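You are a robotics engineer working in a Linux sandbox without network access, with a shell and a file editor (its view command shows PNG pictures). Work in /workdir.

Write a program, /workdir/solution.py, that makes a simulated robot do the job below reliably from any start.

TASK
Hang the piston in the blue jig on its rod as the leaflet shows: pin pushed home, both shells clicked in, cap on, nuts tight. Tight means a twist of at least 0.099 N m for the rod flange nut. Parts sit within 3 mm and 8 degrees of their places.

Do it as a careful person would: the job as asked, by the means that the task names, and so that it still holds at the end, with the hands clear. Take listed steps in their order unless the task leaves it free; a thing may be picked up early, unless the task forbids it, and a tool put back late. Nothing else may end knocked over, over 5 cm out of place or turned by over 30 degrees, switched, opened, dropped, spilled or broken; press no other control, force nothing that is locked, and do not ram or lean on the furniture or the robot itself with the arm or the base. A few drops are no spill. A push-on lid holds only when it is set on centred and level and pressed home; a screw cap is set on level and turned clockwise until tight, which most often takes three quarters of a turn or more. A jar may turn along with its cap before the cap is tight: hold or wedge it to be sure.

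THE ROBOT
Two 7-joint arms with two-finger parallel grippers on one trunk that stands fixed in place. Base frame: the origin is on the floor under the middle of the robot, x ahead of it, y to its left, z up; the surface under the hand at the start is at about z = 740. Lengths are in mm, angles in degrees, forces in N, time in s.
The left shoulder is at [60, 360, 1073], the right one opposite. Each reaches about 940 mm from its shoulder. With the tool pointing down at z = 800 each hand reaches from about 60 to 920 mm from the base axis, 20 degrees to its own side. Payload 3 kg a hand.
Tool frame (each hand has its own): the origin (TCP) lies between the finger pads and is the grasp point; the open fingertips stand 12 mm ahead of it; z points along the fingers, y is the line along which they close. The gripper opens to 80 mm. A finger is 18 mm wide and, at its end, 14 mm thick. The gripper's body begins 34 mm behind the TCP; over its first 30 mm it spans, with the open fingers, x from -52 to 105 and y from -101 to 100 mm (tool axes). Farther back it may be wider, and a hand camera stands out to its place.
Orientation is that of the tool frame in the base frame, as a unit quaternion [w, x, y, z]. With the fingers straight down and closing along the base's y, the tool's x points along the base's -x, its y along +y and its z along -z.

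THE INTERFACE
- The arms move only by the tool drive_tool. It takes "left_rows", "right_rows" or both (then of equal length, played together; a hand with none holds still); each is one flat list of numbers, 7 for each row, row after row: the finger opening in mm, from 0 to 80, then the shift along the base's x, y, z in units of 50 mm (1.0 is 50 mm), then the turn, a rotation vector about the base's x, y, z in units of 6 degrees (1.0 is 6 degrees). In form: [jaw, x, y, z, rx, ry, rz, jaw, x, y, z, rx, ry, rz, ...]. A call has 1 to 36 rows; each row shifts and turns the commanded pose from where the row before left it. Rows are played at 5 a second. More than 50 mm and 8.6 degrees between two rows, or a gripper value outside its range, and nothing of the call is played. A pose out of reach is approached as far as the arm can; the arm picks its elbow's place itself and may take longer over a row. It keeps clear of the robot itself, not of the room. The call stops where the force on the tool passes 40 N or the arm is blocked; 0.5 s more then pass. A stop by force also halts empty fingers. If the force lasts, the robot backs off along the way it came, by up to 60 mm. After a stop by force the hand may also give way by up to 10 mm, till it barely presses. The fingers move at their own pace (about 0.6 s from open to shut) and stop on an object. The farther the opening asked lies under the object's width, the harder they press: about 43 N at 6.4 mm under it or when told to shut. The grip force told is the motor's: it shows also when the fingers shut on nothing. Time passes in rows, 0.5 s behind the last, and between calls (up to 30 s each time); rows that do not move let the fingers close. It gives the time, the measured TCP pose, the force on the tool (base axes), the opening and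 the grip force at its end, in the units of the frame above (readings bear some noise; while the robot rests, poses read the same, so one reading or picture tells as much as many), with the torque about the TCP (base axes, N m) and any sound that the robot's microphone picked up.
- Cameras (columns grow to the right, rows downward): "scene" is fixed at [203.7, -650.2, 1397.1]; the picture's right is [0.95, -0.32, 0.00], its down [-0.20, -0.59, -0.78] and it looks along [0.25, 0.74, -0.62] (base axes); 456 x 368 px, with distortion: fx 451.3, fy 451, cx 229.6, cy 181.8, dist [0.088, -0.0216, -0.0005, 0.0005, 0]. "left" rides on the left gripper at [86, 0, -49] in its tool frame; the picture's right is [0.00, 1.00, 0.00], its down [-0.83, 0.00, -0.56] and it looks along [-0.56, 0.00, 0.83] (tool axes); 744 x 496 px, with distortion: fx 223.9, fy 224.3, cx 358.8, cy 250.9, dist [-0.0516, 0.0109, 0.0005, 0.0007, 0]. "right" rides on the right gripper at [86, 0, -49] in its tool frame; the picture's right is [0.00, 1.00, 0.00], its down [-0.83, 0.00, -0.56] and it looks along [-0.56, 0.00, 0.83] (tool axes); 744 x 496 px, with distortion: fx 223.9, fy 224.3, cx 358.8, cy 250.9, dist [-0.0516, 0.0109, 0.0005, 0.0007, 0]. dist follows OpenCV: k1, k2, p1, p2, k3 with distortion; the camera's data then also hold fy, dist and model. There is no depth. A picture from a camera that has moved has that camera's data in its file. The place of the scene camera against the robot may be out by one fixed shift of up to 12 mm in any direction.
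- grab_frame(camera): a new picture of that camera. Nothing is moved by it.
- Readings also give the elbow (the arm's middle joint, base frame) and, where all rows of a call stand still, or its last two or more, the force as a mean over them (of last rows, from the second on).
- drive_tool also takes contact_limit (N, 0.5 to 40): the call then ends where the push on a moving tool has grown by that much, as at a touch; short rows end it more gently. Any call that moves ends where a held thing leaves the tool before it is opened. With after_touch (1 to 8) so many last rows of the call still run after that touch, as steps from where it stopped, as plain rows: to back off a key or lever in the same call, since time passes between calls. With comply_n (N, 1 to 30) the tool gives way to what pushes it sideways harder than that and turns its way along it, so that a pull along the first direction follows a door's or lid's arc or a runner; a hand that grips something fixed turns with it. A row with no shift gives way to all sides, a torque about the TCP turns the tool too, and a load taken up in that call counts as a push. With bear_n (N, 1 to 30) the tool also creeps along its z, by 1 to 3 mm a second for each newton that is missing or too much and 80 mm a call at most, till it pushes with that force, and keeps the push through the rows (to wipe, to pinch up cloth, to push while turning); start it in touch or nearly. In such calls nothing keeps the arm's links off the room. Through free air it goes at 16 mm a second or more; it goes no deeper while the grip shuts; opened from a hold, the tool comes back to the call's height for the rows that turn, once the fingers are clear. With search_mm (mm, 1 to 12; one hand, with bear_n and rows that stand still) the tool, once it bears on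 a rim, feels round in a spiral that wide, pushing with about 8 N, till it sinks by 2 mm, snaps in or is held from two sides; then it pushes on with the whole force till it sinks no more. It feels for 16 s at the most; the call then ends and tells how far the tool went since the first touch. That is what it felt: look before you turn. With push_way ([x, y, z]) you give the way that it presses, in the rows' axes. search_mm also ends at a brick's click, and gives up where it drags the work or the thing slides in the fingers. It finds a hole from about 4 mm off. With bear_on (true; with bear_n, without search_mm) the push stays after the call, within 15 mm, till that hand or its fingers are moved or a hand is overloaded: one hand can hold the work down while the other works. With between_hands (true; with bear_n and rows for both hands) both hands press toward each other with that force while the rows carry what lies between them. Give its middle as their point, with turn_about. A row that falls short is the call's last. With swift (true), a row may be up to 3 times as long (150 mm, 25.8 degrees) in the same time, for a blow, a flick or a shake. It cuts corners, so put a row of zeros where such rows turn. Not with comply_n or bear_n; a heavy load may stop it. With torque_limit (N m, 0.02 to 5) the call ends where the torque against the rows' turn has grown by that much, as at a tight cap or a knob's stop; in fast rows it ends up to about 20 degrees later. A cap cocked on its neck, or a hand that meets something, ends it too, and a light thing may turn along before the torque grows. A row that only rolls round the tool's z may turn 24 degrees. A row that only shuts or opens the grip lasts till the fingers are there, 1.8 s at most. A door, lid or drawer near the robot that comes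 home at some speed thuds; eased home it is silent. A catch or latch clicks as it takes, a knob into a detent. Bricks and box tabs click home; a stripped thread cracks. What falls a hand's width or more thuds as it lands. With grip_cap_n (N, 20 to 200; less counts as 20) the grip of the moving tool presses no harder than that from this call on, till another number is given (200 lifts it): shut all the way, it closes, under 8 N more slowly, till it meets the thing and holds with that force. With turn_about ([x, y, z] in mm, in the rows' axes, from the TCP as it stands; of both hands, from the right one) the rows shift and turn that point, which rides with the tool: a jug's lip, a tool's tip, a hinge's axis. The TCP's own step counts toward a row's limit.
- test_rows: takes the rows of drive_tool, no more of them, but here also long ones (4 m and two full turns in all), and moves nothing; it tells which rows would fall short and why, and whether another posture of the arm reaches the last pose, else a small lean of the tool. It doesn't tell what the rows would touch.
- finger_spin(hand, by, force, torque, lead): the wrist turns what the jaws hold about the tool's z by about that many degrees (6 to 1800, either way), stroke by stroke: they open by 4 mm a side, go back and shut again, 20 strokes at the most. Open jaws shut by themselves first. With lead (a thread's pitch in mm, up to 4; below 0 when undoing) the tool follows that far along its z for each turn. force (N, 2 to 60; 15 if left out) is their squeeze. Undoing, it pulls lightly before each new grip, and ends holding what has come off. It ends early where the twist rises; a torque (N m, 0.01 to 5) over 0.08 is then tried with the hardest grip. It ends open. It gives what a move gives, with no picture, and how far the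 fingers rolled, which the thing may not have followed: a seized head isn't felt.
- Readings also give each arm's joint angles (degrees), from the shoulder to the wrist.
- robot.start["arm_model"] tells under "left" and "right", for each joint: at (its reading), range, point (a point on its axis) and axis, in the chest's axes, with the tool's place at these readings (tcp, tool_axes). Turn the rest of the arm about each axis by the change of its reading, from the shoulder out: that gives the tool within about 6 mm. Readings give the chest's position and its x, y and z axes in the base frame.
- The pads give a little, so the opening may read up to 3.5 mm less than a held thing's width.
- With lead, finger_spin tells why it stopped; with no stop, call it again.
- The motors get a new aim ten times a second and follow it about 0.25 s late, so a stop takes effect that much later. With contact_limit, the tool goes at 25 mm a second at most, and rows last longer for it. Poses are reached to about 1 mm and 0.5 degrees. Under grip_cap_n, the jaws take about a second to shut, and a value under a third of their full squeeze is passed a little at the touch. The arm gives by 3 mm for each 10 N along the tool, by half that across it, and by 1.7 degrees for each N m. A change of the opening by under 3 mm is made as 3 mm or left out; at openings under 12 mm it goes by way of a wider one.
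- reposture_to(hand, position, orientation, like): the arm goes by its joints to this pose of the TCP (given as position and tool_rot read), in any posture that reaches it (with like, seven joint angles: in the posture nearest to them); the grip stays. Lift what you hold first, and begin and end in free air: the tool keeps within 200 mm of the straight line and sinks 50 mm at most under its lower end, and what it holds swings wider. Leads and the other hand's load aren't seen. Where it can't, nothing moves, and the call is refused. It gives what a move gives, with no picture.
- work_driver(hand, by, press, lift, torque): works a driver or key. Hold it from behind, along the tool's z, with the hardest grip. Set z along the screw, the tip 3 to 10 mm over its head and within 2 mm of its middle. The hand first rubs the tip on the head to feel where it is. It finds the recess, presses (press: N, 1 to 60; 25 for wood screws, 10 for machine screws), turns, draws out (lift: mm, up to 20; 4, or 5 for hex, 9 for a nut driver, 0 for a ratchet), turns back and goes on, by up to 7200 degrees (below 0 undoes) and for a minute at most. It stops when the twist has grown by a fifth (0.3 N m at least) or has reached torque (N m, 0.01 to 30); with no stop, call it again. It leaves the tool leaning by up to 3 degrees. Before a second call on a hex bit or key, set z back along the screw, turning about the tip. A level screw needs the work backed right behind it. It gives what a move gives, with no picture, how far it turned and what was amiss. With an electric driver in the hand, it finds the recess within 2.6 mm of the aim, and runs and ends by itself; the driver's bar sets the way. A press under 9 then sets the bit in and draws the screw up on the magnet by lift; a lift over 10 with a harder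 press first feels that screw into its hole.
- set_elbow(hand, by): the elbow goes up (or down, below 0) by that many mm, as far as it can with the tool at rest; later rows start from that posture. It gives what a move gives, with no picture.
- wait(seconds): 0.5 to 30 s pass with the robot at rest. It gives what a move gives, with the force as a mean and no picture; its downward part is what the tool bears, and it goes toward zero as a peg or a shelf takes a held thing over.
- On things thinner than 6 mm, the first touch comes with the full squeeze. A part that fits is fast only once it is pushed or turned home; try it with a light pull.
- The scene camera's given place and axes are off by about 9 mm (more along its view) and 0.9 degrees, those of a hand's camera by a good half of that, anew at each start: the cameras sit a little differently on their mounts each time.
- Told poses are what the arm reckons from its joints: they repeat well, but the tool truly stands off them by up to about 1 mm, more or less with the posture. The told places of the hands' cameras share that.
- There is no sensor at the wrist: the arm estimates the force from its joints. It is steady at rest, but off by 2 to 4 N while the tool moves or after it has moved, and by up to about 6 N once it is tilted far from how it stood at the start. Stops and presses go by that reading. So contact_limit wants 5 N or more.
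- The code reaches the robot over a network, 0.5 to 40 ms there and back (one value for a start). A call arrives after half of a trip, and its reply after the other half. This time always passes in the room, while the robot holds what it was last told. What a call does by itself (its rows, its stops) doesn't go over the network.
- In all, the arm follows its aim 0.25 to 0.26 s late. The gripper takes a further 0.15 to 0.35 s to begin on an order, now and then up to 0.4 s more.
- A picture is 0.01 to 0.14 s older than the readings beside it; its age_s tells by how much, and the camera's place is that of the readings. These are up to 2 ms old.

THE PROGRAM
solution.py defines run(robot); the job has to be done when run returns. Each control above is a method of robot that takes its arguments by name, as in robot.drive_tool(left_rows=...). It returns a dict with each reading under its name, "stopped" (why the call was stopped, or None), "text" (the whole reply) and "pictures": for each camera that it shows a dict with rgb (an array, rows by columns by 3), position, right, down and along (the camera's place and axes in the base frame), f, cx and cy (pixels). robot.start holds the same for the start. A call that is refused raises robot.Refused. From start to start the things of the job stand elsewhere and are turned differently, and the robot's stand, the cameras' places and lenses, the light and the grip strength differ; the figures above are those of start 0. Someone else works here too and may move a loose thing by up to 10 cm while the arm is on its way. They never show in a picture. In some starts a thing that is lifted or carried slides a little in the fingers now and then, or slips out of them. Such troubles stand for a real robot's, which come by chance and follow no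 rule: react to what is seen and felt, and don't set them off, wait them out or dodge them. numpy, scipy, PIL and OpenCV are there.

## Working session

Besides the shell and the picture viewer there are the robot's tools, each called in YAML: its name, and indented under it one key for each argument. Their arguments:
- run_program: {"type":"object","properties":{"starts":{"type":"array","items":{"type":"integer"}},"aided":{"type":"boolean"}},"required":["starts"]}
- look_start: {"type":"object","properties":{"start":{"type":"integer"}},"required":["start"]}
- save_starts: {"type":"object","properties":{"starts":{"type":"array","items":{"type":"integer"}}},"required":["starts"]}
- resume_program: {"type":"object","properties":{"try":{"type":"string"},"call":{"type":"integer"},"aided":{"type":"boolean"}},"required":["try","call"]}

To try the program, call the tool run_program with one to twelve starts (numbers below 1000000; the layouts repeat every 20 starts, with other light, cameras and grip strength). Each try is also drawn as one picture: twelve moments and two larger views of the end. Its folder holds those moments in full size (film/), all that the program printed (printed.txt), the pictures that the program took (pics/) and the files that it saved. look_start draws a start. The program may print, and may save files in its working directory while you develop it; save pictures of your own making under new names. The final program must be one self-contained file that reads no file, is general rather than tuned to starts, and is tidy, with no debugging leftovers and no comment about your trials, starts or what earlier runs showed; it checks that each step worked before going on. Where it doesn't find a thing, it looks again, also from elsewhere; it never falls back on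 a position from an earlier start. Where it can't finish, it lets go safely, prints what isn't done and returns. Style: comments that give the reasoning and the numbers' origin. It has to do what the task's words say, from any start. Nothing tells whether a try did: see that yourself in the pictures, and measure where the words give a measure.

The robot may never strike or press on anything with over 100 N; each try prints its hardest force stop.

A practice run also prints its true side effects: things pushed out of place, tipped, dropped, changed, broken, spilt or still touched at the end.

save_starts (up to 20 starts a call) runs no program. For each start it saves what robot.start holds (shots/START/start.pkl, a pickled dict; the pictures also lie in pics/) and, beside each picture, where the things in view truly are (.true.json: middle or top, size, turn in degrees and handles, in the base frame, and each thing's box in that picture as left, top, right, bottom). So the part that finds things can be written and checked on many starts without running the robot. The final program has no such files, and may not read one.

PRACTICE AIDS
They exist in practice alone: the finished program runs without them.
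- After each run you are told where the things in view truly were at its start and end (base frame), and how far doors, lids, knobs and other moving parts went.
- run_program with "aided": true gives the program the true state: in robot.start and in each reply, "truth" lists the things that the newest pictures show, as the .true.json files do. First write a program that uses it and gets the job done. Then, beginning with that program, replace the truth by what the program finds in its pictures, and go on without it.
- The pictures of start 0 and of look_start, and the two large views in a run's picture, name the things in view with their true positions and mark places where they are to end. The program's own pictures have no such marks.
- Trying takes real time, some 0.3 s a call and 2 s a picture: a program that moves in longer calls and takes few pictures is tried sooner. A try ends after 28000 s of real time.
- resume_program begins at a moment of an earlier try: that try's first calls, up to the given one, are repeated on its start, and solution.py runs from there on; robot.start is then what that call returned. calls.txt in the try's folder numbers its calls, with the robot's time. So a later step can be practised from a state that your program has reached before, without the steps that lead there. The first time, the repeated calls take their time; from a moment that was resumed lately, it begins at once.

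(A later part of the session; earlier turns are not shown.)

View /workdir/start0/pics/000_scene.png

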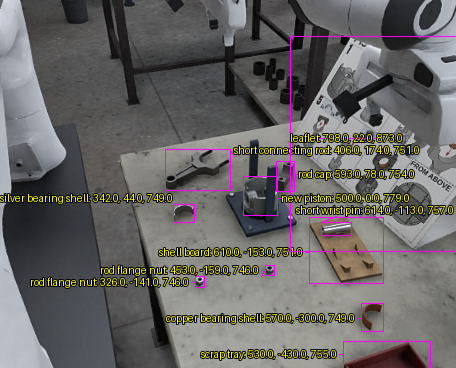

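```bash
cd /workdir && for f in dev/e6.py dev/e7.py dev/e8.py; do echo "#### $f"; cat $f; done; for r in 007 008 009 010; do echo "## $r"; cut -c1-230 runs/${r}_start0/log.txt; done
```

```text
#### dev/e6.py
J=shift(500,0,784)
def rod(b):
    R0=shift(344.7,146.9,751)@rz(23.85)@ry(90)
    G=shift(0,0,57)@ry(122)@shift(0,0,-5)
    b.go('right',shift(450,-300,1000)@DOWN)
    P=R0@G
    b.move('left',shift(0,0,150)@P,jaw=45)
    b.fine('left',shift(0,0,20)@P)
    b.move('left',P,contact_limit=8)
    b.grip('left',0)
    b.by('left',(0,0,60))
    b.move('left',shift(-50,100,220)@P)
    Q=J@G
    b.go('left',shift(-80,0,100)@Q)
    b.move('left',shift(-60,0,45)@Q)
    for dx in (0,-1.2,1.2,-2.4):
        b.fine('left',shift(dx,0,36)@Q)
        b.things('rod')
        b.move('left',shift(dx,0,-6)@Q,contact_limit=8,step=3)
        if b.T('left')[2,3]<Q[2,3]+8: break
    b.things('rod','piston')
    b.snap('a5','left')
    b.grip('left',32)
    b.things('rod','piston')
    b.snap('a6','left')
    b.move('left',b.T('left')@shift(0,0,-50))
    b.snap('a7','left')
    b.things('rod','piston')
    b.move('left',shift(-30,0,-20)@b.T('left'))
    b.snap('a8','left')
    b.move('left',shift(-30,60,120)@b.T('left'))
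    b.go('left',shift(380,330,1050)@DOWN)
def run(robot):
    b=Bot(robot)
    rod(b)
#### dev/e7.py
def run(robot):
    b=Bot(robot); h='left'
    b.move(h,shift(480,100,900)@DOWN,jaw=40)
    def st(d,n=1,hold=0,**kw):
        b.last=robot.drive_tool(left_rows=flat([[40,*(np.array(d)/50/n),0,0,0]]*n+[[40,0,0,0,0,0,0]]*hold),**kw)
        T=b.T(h); log(d,n,hold,(T[:3,3]-(480,100,900)).round(1),turn_of(T@inv(DOWN)).round(2),b.last['left_wrist_force'],b.last['time'])
    for i in range(5): st((0,0,0))
    for i in range(10): st((0.3,0,0))
    for i in range(4): st((0,0,0),hold=3)
    for i in range(10): st((-0.3,0,0),hold=2)
    for i in range(6): st((5*(-1)**i,0,0))
    for i in range(6): st((30*(-1)**i,0,0),hold=2)
    for i in range(3):
        b.last=robot.wait(seconds=0.5); log('wait',b.last['left_position'])
    for i in range(3):
        r=robot.grab_frame(camera=h); log('pic',r['pictures'][h]['position'],list(r.keys()))
    log(b.last['text'])
#### dev/e8.py
J=shift(500,0,783)
def pin(b):
    h='right'
    P0=shift(614.3,-113.4,757)@rz(-6)
    G=shift(-28,0,8)@ry(180-27)
    P=P0@G
    b.move(h,shift(0,0,200)@P,jaw=34)
    b.move(h,shift(0,0,20)@P)
    b.snap('p0',h)
    b.move(h,P,contact_limit=8)
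    b.grip(h,0)
    b.by(h,(0,0,50))
    b.things('pin')
    b.snap('p1',h)
    b.by(h,(-50,-30,180))
    b.move(h,shift(-110,-60,200)@J@G)
    b.move(h,shift(-90,0,40)@J@G)
    b.snap('p2',h)
    b.fine(h,shift(-64,0,0)@J@G)
    b.snap('p3',h)
    b.things('pin',cam=h)
    b.move(h,shift(-17,0,0)@J@G,contact_limit=8,step=3); b.note()
    b.things('pin','rod','piston',cam=h)
    b.snap('p4',h)
    for k in range(3):
        if b.T(h)[0,3]>500-28-20: break
        b.raw(h,[[0,0,0,0,0,0,0]]*2,bear_n=12,search_mm=3,push_way=[1,0,0])
        b.things('pin','rod','piston',cam=h)
    b.snap('p5',h)
def run(robot):
    b=Bot(robot); b.jaw['left']=32
    pin(b)
## 007
 go [10, -21, -2, 152, -1, 49, 9] 0.39 r [449.9, -300.2, 1000.1] err [-0.1, -0.2, 0.1] 0.3 F [0.9, -1.3, 0.3] M [0.24, 0.09, 0.05] w 80.0 0.0 J [9, -21, -1, 152, 0, 49, 9] t 1.9  
 mv l [399.4, 170.8, 905.5] err [0.1, -0.2, 0.3] 0.3 F [-1.4, -1.8, -0.3] M [0.46, -0.04, 0.1] w 45.0 0.2 J [10, 2, 10, 142, 24, 62, 28] t 3.9  
 fine l [400.0, 171.0, 774.9] err [0.7, -0.0, -0.3] 0.2 F [-0.8, -1.4, 1.1] M [0.33, -0.16, 0.08] w 45.0 0.1 J [10, 22, 11, 140, 26, 44, 22] t 5.4  
  corr l [399.0, 171.2, 774.7] err [-0.3, 0.2, -0.5] 0.2 F [-1.0, -1.2, 0.4] M [0.33, -0.18, 0.21] w 45.0 0.2 J [11, 22, 11, 140, 27, 44, 22] t 6.1  
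  corr l [399.0, 171.4, 775.8] err [-0.3, 0.4, 0.6] 0.2 F [-2.0, -1.6, -0.4] M [0.26, -0.2, 0.01] w 45.0 0.0 J [11, 22, 11, 141, 27, 44, 22] t 6.8  
  corr l [400.1, 170.9, 774.9] err [0.8, -0.1, -0.3] 0.5 F [-1.1, -2.2, 0.3] M [0.57, -0.01, 0.09] w 45.0 0.0 J [11, 23, 11, 140, 26, 45, 22] t 7.6  
 mv l [398.5, 171.2, 755.3] err [-0.8, 0.2, 0.1] 0.2 F [-1.7, -0.4, 0.7] M [0.26, -0.13, 0.4] w 45.0 0.1 J [11, 26, 11, 140, 27, 42, 21] t 8.9  
 grip l [398.8, 171.0, 755.4]  F [-1.8, -0.8, 1.1] M [0.25, 0.01, 0.23] w 22.8 43.3 J [11, 26, 11, 140, 27, 42, 21] t 10.2  
 mv l [397.9, 170.5, 815.5] err [-0.9, -0.5, 0.1] 0.1 F [-1.3, -1.2, -3.5] M [0.48, -0.01, 0.09] w 22.8 43.2 J [10, 16, 11, 142, 26, 49, 24] t 11.1  
 mv l [350.2, 271.5, 974.4] err [0.9, 0.5, -0.8] 0.4 F [-0.6, -1.3, -2.9] M [0.27, -0.22, 0.12] w 22.8 42.8 J [3, -18, 4, 152, 17, 75, 22] t 13.1  
 go [-38, -58, 105, 152, 33, -5, 51] 2.22 l [416.2, -0.3, 943.8] err [0.4, -0.3, 0.2] 0.3 F [0.4, 1.4, -1.7] M [-0.3, -0.18, -0.02] w 22.8 43.3 J [-38, -58, 105, 152, 32, -4, 51] t 16.7  
 mv l [435.3, 0.1, 887.8] err [-0.5, 0.1, -0.8] 0.3 F [-0.5, 0.6, -1.9] M [-0.37, -0.34, 0.05] w 22.8 43.4 J [-49, -61, 116, 148, 33, -12, 55] t 17.6  
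 fine l [495.8, -0.0, 880.1] err [0.0, -0.0, 0.5] 0.3 F [0.0, 1.3, -2.2] M [-0.22, -0.24, 0.1] w 22.8 43.3 J [-63, -60, 119, 141, 28, -16, 53] t 18.7  
  corr l [496.4, 0.2, 879.5] err [0.6, 0.2, -0.1] 0.4 F [0.1, 1.4, -2.3] M [-0.29, -0.22, 0.07] w 22.8 42.6 J [-63, -60, 119, 141, 28, -16, 53] t 19.5  
  corr l [495.0, -0.4, 880.1] err [-0.8, -0.4, 0.5] 0.6 F [0.1, 0.5, -1.9] M [-0.37, -0.15, -0.14] w 22.8 43.1 J [-63, -60, 119, 142, 28, -16, 54] t 20.2  
  corr l [495.9, 0.1, 879.1] err [0.1, 0.1, -0.5] 0.4 F [0.5, 1.2, -3.1] M [-0.41, -0.18, -0.16] w 22.8 42.6 J [-63, -61, 119, 141, 28, -16, 53] t 20.9  
   TRUE short connecting rod [500.0, 0.0, 887.0] 0.0 0 [805.0, 969.0] {}
   TRUE rod cap [593.0, 78.0, 754.0] -42.0 0 [740.0, 768.0] {}
   TRUE rod flange nut [326.0, -141.0, 746.0] -169.0 0 [740.0, 752.0] {}
   TRUE rod flange nut [453.0, -159.0, 746.0] -152.0 0 [740.0, 752.0] {}
 mv l [496.8, 0.8, 871.3] err [1.0, 0.8, 33.7] 0.3 F [-0.6, 1.0, -2.9] M [-0.39, -0.42, 0.06] w 22.8 43.3 J [-64, -62, 120, 141, 28, -16, 54] t 22.5 stopped in row 5 (left hand): the force on the tool changed  
 fine l [493.6, 0.1, 878.6] err [-1.0, 0.1, -1.0] 0.2 F [0.8, 0.4, -3.2] M [-0.35, -0.2, -0.01] w 22.8 43.0 J [-63, -60, 119, 142, 28, -16, 54] t 23.2  
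  corr l [495.2, -0.4, 880.1] err [0.6, -0.4, 0.5] 0.2 F [-0.7, 1.0, -2.8] M [-0.42, -0.45, 0.0] w 22.8 42.8 J [-63, -60, 119, 141, 28, -16, 53] t 24.0  
  corr l [494.8, -0.1, 879.8] err [0.2, -0.1, 0.2] 0.5 F [-0.2, 0.9, -2.1] M [-0.35, -0.24, -0.02] w 22.8 42.9 J [-63, -60, 119, 142, 28, -16, 53] t 24.7  
  corr l [493.7, 0.3, 879.1] err [-0.9, 0.3, -0.5] 0.3 F [0.4, 1.0, -3.5] M [-0.38, -0.21, -0.05] w 22.8 43.0 J [-62, -61, 119, 142, 28, -16, 54] t 25.4  
   TRUE short connecting rod [498.0, 0.0, 887.0] 0.0 0 [805.0, 969.0] {}
   TRUE rod cap [593.0, 78.0, 754.0] -42.0 0 [740.0, 768.0] {}
   TRUE rod flange nut [326.0, -141.0, 746.0] -169.0 0 [740.0, 752.0] {}
   TRUE rod flange nut [453.0, -159.0, 746.0] -152.0 0 [740.0, 752.0] {}
 mv l [495.9, 0.0, 843.0] err [1.3, 0.0, 5.4] 0.3 F [0.1, 1.3, -3.2] M [-0.39, -0.28, -0.05] w 22.8 43.2 J [-66, -65, 123, 139, 29, -18, 56] t 28.9 stopped in row 14 (left hand): the force on the tool changed 
   TRUE short connecting rod [500.0, 0.0, 851.0] 0.0 0 [769.0, 933.0] {}
   TRUE rod cap [593.0, 78.0, 754.0] -42.0 0 [740.0, 768.0] {}
   TRUE rod flange nut [326.0, -141.0, 746.0] -169.0 0 [740.0, 752.0] {}
   TRUE rod flange nut [453.0, -159.0, 746.0] -152.0 0 [740.0, 752.0] {}
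   TRUE new piston [500.0, 0.0, 779.0] -180.0 0 [752.0, 806.0] {}
 grip l [496.0, 0.0, 843.3]  F [-0.1, 1.4, 0.6] M [-0.34, -0.34, -0.19] w 31.8 0.1 J [-66, -64, 123, 139, 29, -18, 56] t 30.4  
   TRUE short connecting rod [500.0, 0.0, 851.0] 0.0 0 [769.0, 933.0] {}
   TRUE rod cap [593.0, 78.0, 754.0] -42.0 0 [740.0, 768.0] {}
   TRUE rod flange nut [326.0, -141.0, 746.0] -169.0 0 [740.0, 752.0] {}
   TRUE rod flange nut [453.0, -159.0, 746.0] -152.0 0 [740.0, 752.0] {}
   TRUE new piston [500.0, 0.0, 779.0] -180.0 0 [752.0, 806.0] {}
 mv l [453.4, 0.6, 869.3] err [-0.2, 0.6, -0.5] 0.5 F [-0.1, 0.8, 0.5] M [-0.34, -0.23, 0.23] w 31.8 0.1 J [-55, -62, 119, 146, 32, -14, 56] t 31.4  
   TRUE short connecting rod [500.0, 0.0, 851.0] 0.0 0 [769.0, 933.0] {}
   TRUE rod cap [593.0, 78.0, 754.0] -42.0 0 [740.0, 768.0] {}
   TRUE rod flange nut [326.0, -141.0, 746.0] -169.0 0 [740.0, 752.0] {}
   TRUE rod flange nut [453.0, -159.0, 746.0] -152.0 0 [740.0, 752.0] {}
   TRUE new piston [500.0, 0.0, 779.0] -180.0 0 [752.0, 806.0] {}
 mv l [422.6, 0.3, 849.3] err [-0.8, -0.3, 0.0] 0.0 F [0.7, 0.3, 1.6] M [-0.24, -0.06, 0.05] w 31.8 0.1 J [-50, -65, 121, 147, 35, -13, 59] t 32.4  
 mv l [392.5, 60.4, 969.0] err [-0.1, 0.1, -0.3] 0.3 F [0.4, 0.4, 0.9] M [-0.29, -0.07, -0.02] w 31.8 0.0 J [-27, -53, 97, 164, 34, -8, 47] t 33.9  
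 go [-10, -42, 15, 159, 11, 63, -4] 0.93 l [379.7, 331.0, 1050.3] err [-0.3, 1.0, 0.3] 0.3 F [-2.0, 0.1, 1.6] M [0.1, -0.21, 0.17] w 31.8 0.0 J [-11, -42, 16, 159, 12, 63, -5] t 37.0  
## 008
 mv l [480.2, 99.5, 900.1] err [0.2, -0.5, 0.1] 0.1 F [-1.5, 1.1, -0.6] M [-0.03, 0.01, 0.16] w 40.0 0.1 J [14, 7, 17, 138, -4, 35, 35] t 1.9  
(0, 0, 0) 1 0 [ 0.5 -0.3  0.6] [ 0.   -0.11  0.  ] [-1.2, 0.1, -0.1] 2.7
(0, 0, 0) 1 0 [ 0.4 -0.1  0.7] [ 0.   -0.11  0.  ] [-1.2, 0.2, 0.0] 3.4
(0, 0, 0) 1 0 [ 0.5 -0.1  0.6] [ 0.   -0.11  0.  ] [-1.1, 0.3, -0.1] 4.1
(0, 0, 0) 1 0 [ 0.5 -0.1  0.7] [ 0.   -0.11  0.  ] [-1.1, 0.2, 0.0] 4.9
(0, 0, 0) 1 0 [ 0.5 -0.1  0.7] [ 0.   -0.11  0.  ] [-1.3, 0.3, -0.1] 5.6
(0.3, 0, 0) 1 0 [ 0.5 -0.1  0.7] [ 0.   -0.11  0.  ] [-1.1, 0.2, -0.2] 6.3
(0.3, 0, 0) 1 0 [ 0.4 -0.1  0.6] [ 0.   -0.11  0.  ] [-1.2, 0.3, 0.1] 7.0
(0.3, 0, 0) 1 0 [ 0.5 -0.1  0.7] [ 0.   -0.11  0.  ] [-1.1, 0.2, 0.0] 7.8
(0.3, 0, 0) 1 0 [ 1.4 -0.7  0.4] [0. 0. 0.] [-1.1, -0.5, 0.2] 8.5
(0.3, 0, 0) 1 0 [ 1.4 -0.7  0.4] [ 0.   -0.11  0.  ] [-1.1, -0.4, 0.2] 9.2
(0.3, 0, 0) 1 0 [ 1.4 -0.7  0.5] [ 0.   -0.11  0.  ] [-1.1, -0.6, 0.2] 10.0
(0.3, 0, 0) 1 0 [2.6 0.2 0.5] [0. 0. 0.] [-1.1, -0.3, -0.3] 10.7
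(0.3, 0, 0) 1 0 [2.5 0.1 0.4] [ 0.   -0.11  0.  ] [-1.1, -0.2, -0.2] 11.4
(0.3, 0, 0) 1 0 [2.6 0.1 0.4] [ 0.   -0.11  0.  ] [-1.2, -0.3, -0.2] 12.2
(0.3, 0, 0) 1 0 [2.5 0.1 0.4] [ 0.   -0.11  0.  ] [-1.2, -0.1, -0.3] 12.9
(0, 0, 0) 1 3 [2.6 0.1 0.4] [ 0.   -0.11  0.  ] [-1.1, -0.1, -0.2] 14.2
(0, 0, 0) 1 3 [2.5 0.1 0.4] [ 0.   -0.11  0.  ] [-1.1, -0.2, -0.4] 15.5
(0, 0, 0) 1 3 [2.6 0.1 0.4] [ 0.   -0.11  0.  ] [-1.0, -0.2, -0.2] 16.9
(0, 0, 0) 1 3 [2.5 0.1 0.4] [ 0.   -0.11  0.  ] [-1.2, -0.2, -0.2] 18.2
(-0.3, 0, 0) 1 2 [2.5 0.1 0.4] [ 0.   -0.11  0.  ] [-1.2, -0.2, -0.2] 19.3
(-0.3, 0, 0) 1 2 [2.5 0.1 0.4] [ 0.   -0.11  0.  ] [-1.2, -0.1, -0.2] 20.5
(-0.3, 0, 0) 1 2 [2.5 0.1 0.4] [ 0.   -0.11  0.  ] [-1.0, -0.2, -0.3] 21.6
(-0.3, 0, 0) 1 2 [2.6 0.1 0.4] [ 0.   -0.11  0.  ] [-1.2, -0.3, -0.2] 22.7
(-0.3, 0, 0) 1 2 [ 1.4 -0.5  0.5] [ 0.   -0.11  0.  ] [0.2, 0.0, -0.1] 23.9
(-0.3, 0, 0) 1 2 [ 1.4 -0.5  0.5] [ 0.   -0.11  0.  ] [0.1, -0.1, 0.0] 25.0
(-0.3, 0, 0) 1 2 [ 1.4 -0.5  0.5] [ 0.   -0.11  0.  ] [0.1, 0.0, 0.1] 26.1
(-0.3, 0, 0) 1 2 [ 0.8 -0.2  0.3] [ 0.   -0.11  0.  ] [0.2, 0.0, -0.2] 27.2
(-0.3, 0, 0) 1 2 [ 0.8 -0.2  0.3] [ 0.   -0.11  0.  ] [0.1, -0.2, -0.4] 28.4
(-0.3, 0, 0) 1 2 [ 0.8 -0.3  0.3] [ 0.   -0.11  0.  ] [0.2, 0.0, -0.2] 29.5
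(5, 0, 0) 1 0 [ 4.9 -0.5  0.5] [0. 0. 0.] [-1.5, -0.9, 0.8] 30.2
(-5, 0, 0) 1 0 [ 0.  -0.3  0. ] [ 0.   -0.11  0.  ] [-1.8, -0.6, -0.1] 30.9
(5, 0, 0) 1 0 [5.8 0.1 0.6] [0. 0. 0.] [-0.3, 0.1, -0.5] 31.7
(-5, 0, 0) 1 0 [ 0.  -0.6  0.2] [ 0.   -0.11  0.  ] [0.3, -0.4, 0.9] 32.4
(5, 0, 0) 1 0 [ 4.6 -0.5  0.6] [0. 0. 0.] [-0.7, 0.6, -1.1] 33.1
(-5, 0, 0) 1 0 [ 0.3 -0.2 -0.2] [0. 0. 0.] [-0.1, 0.5, 0.3] 33.9
(30, 0, 0) 1 2 [30.   0.   0.6] [ 0.   -0.11  0.  ] [0.0, 0.6, 0.0] 35.0
(-30, 0, 0) 1 2 [-0.2 -0.4  0.5] [ 0.   -0.11  0.  ] [-1.5, 0.1, 0.9] 36.1
(30, 0, 0) 1 2 [30.   0.1  0.2] [ 0.   -0.11  0.  ] [-2.1, -0.3, 1.0] 37.2
(-30, 0, 0) 1 2 [-0.2  0.1  0.5] [ 0.   -0.11  0.  ] [-0.8, -0.3, 0.6] 38.4
(30, 0, 0) 1 2 [30.5 -0.3  0.2] [0. 0. 0.] [-0.8, -0.5, 0.4] 39.5
(-30, 0, 0) 1 2 [-0.3 -0.3  0.2] [ 0.   -0.11  0.  ] [-1.2, -0.6, 0.2] 40.6
wait [479.8, 99.6, 900.2]
wait [479.8, 99.6, 900.2]
wait [479.9, 99.6, 900.2]
pic [393.9  99.6 949.8] ['stopped', 'text', 'taken', 'truth', 'pictures']
pic [393.9  99.6 949.8] ['stopped', 'text', 'taken', 'truth', 'pictures']
pic [393.9  99.6 949.8] ['stopped', 'text', 'taken', 'truth', 'pictures']
time: 43.7
left_position: [479.9, 99.6, 900.2]
left_tool_rot: [0.001, 0.0, 1.0, 0.0]
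left_wrist_force: [-1.2, -0.7, 0.3]
left_mean force: [-1.18, -0.68, 0.18]
left_ft_torque: [0.22, -0.27, 0.03]
left_width: 40.0
left_grasp_force: 0.0
left_joint angles: [14.3, 7.3, 17.2, 138.5, -3.8, 34.5, 34.5]
left_elbow: [168.9, 307.0, 1376.1]
right_position: [631.9, -177.4, 1013.9]
right_tool_rot: [0.0, 0.0, 1.0, 0.0]
right_wrist_force: [-0.4, -0.9, -0.8]
right_mean force: [-0.36, -0.99, -0.82]
right_ft_torque: [0.04, -0.04, -0.01]
right_width: 80.0
right_grasp_force: 0.1
right_joint angles: [13.8, 12.1, 4.1, 111.5, -1.0, 56.4, 18.4]
right_elbow: [201.1, -318.9, 1364.9]
chest position: [-0.1, -0.0, 1073.0]
chest axes: [[1.0, 0.0, 0.0], [0.0, 1.0, 0.0], [0.0, 0.0, 1.0]]
## 009
 mv r [586.6, -110.0, 965.7] err [0.1, 0.5, 0.7] 0.3 F [-0.8, -0.1, 0.7] M [0.03, -0.18, -0.05] w 34.2 0.1 J [12, 8, 13, 132, -44, 22, 69] t 39.1  
 mv r [586.4, -110.6, 784.5] err [-0.1, -0.1, -0.5] 0.2 F [0.8, -0.7, 2.1] M [0.09, 0.14, 0.07] w 34.2 0.0 J [23, 33, -2, 121, -84, 11, 109] t 41.0  
 mv r [586.5, -110.7, 764.4] err [0.0, -0.2, -0.6] 0.2 F [-0.3, -0.1, 2.1] M [-0.03, 0.12, 0.14] w 34.2 0.1 J [24, 36, -3, 119, -88, 11, 114] t 42.4  
 grip r [586.5, -110.7, 764.4]  F [-0.3, -0.2, 2.1] M [-0.03, 0.12, 0.14] w 16.8 42.9 J [24, 36, -3, 119, -88, 11, 114] t 43.5  
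 mv r [587.2, -110.7, 815.0] err [0.7, -0.2, 0.0] 0.2 F [0.5, 0.6, -1.0] M [-0.06, 0.09, 0.0] w 16.6 42.9 J [22, 28, 0, 124, -77, 12, 101] t 44.5  
   TRUE short wrist pin [615.0, -114.0, 807.0] -96.0 90 [798.0, 817.0] {}
 mv r [536.6, -140.9, 994.0] err [0.1, -0.4, -1.0] 0.1 F [0.7, -0.3, 0.7] M [0.01, 0.08, -0.02] w 16.6 43.1 J [15, -4, 10, 143, -36, 22, 62] t 46.5  
 mv r [362.2, -60.2, 990.1] err [0.2, -0.2, -0.9] 0.2 F [1.2, -0.2, -0.6] M [0.1, 0.14, 0.05] w 16.6 42.9 J [27, -21, 21, 159, -30, 26, 74] t 48.4  
 mv r [382.4, 0.0, 830.0] err [0.4, 0.0, -1.0] 0.3 F [-0.9, -1.7, -0.2] M [0.1, -0.17, 0.16] w 16.6 43.1 J [68, 17, -22, 142, -73, 14, 118] t 50.7  
 fine r [408.8, -0.3, 790.7] err [0.8, -0.3, -0.3] 0.2 F [-2.6, -0.8, -1.0] M [-0.08, -0.23, -0.01] w 16.6 42.7 J [83, 30, -39, 137, -68, 2, 118] t 51.6  
  corr r [407.6, 0.3, 790.3] err [-0.4, 0.3, -0.7] 0.3 F [-0.5, -0.8, -0.5] M [0.03, -0.05, 0.07] w 16.6 43.4 J [85, 31, -41, 138, -65, 2, 117] t 52.5  
   TRUE short wrist pin [436.0, 0.0, 783.0] -90.0 90 [773.0, 792.0] {}
 mv r [454.6, 0.1, 790.4] err [-0.4, 0.1, -0.6] 0.4 F [-3.7, -0.4, 0.1] M [-0.13, -0.23, 0.09] w 16.6 43.4 J [82, 35, -41, 136, -45, -2, 96] t 56.3  
   TEXT right joints allow a turn about the tool's z of: [120.0, -330.0]
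   TRUE short connecting rod [500.0, 0.0, 851.0] 0.0 0 [769.0, 933.0] {}
   TRUE short wrist pin [483.0, 0.0, 783.0] -90.0 90 [773.0, 792.0] {}
   TRUE new piston [500.0, 0.0, 779.0] -180.0 0 [752.0, 806.0] {}
## 010
 grip r [453.8, 0.2, 790.7]  F [-0.4, -1.0, 0.2] M [0.04, -0.06, 0.02] w 27.6 0.0 J [82, 34, -41, 136, -45, -2, 96] t 57.3  
 mv r [424.4, 0.1, 790.0] err [-0.3, 0.3, -0.4] 0.1 F [0.0, -0.1, 0.2] M [0.06, -0.03, 0.01] w 27.6 0.1 J [89, 34, -45, 139, -45, -3, 99] t 58.1  
   TRUE short connecting rod [501.0, 0.0, 851.0] 0.0 0 [769.0, 933.0] {}
   TRUE short wrist pin [482.0, 0.0, 783.0] -90.0 90 [773.0, 793.0] {}
   TRUE new piston [500.0, 0.0, 779.0] -180.0 0 [752.0, 806.0] {}
 grip r [424.0, 0.1, 789.9]  F [1.2, 0.2, 0.6] M [0.05, 0.08, 0.01] w 0.0 33.3 J [90, 34, -45, 139, -45, -3, 99] t 59.4  
 mv r [433.7, 0.4, 790.0] err [-1.0, 0.4, 0.1] 0.2 F [-0.3, -1.1, -0.1] M [0.13, -0.11, 0.03] w 0.0 34.1 J [87, 34, -44, 138, -45, -3, 97] t 60.1  
 mv r [457.1, 0.2, 790.6] err [-5.6, 0.2, 0.7] 0.2 F [-2.3, -1.0, 0.2] M [-0.03, -0.1, 0.06] w 0.0 33.6 J [82, 35, -40, 136, -44, -2, 94] t 63.5 stopped in row 14 (right hand): the force on the tool change 
   TEXT right joints allow a turn about the tool's z of: [120.0, -330.0] | stopped in row 14 (right hand): the force on the tool changed by as much as was asked; the commanded pose now lies on the row's line, as far along as the t
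   TRUE short connecting rod [501.0, 0.0, 851.0] 0.0 0 [769.0, 933.0] {}
   TRUE short wrist pin [499.0, 0.0, 783.0] -90.0 90 [773.0, 793.0] {}
   TRUE new piston [500.0, 0.0, 779.0] 180.0 0 [752.0, 806.0] {}
 mv r [457.2, 0.7, 790.6] err [-9.5, 0.7, 0.7] 0.5 F [-4.5, -1.0, 2.1] M [-0.02, -0.16, 0.05] w 0.0 32.7 J [81, 34, -40, 135, -44, -1, 93] t 66.3 stopped in row 10 (right hand): the force on the tool change 
   TEXT right joints allow a turn about the tool's z of: [120.0, -320.0] | stopped in row 10 (right hand): the force on the tool changed by as much as was asked; the commanded pose now lies on the row's line, as far along as the t
   TRUE short connecting rod [501.0, 0.0, 851.0] 0.0 0 [769.0, 933.0] {}
   TRUE short wrist pin [499.0, 0.0, 783.0] -90.0 90 [773.0, 793.0] {}
   TRUE new piston [500.0, 0.0, 779.0] 180.0 0 [752.0, 806.0] {}
 mv r [443.0, 0.2, 790.4] err [0.8, -0.5, -0.2] 0.2 F [1.4, -0.8, 0.9] M [0.09, 0.16, 0.03] w 0.0 33.2 J [84, 34, -42, 137, -44, -2, 95] t 67.2  
   TRUE short connecting rod [501.0, 0.0, 851.0] 0.0 0 [769.0, 933.0] {}
   TRUE short wrist pin [499.0, 0.0, 783.0] -90.0 90 [773.0, 793.0] {}
   TRUE new piston [500.0, 0.0, 779.0] 180.0 0 [752.0, 806.0] {}
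 grip r [442.8, 0.2, 789.6]  F [0.2, -0.1, -0.3] M [-0.05, -0.1, 0.06] w 59.5 0.0 J [86, 35, -43, 137, -44, -2, 96] t 68.6  
 mv r [423.0, 0.2, 814.5] err [0.8, -0.5, -1.1] 0.5 F [1.2, 0.1, -1.7] M [0.04, 0.02, -0.07] w 59.5 0.2 J [91, 29, -46, 141, -45, 1, 96] t 69.5  
```

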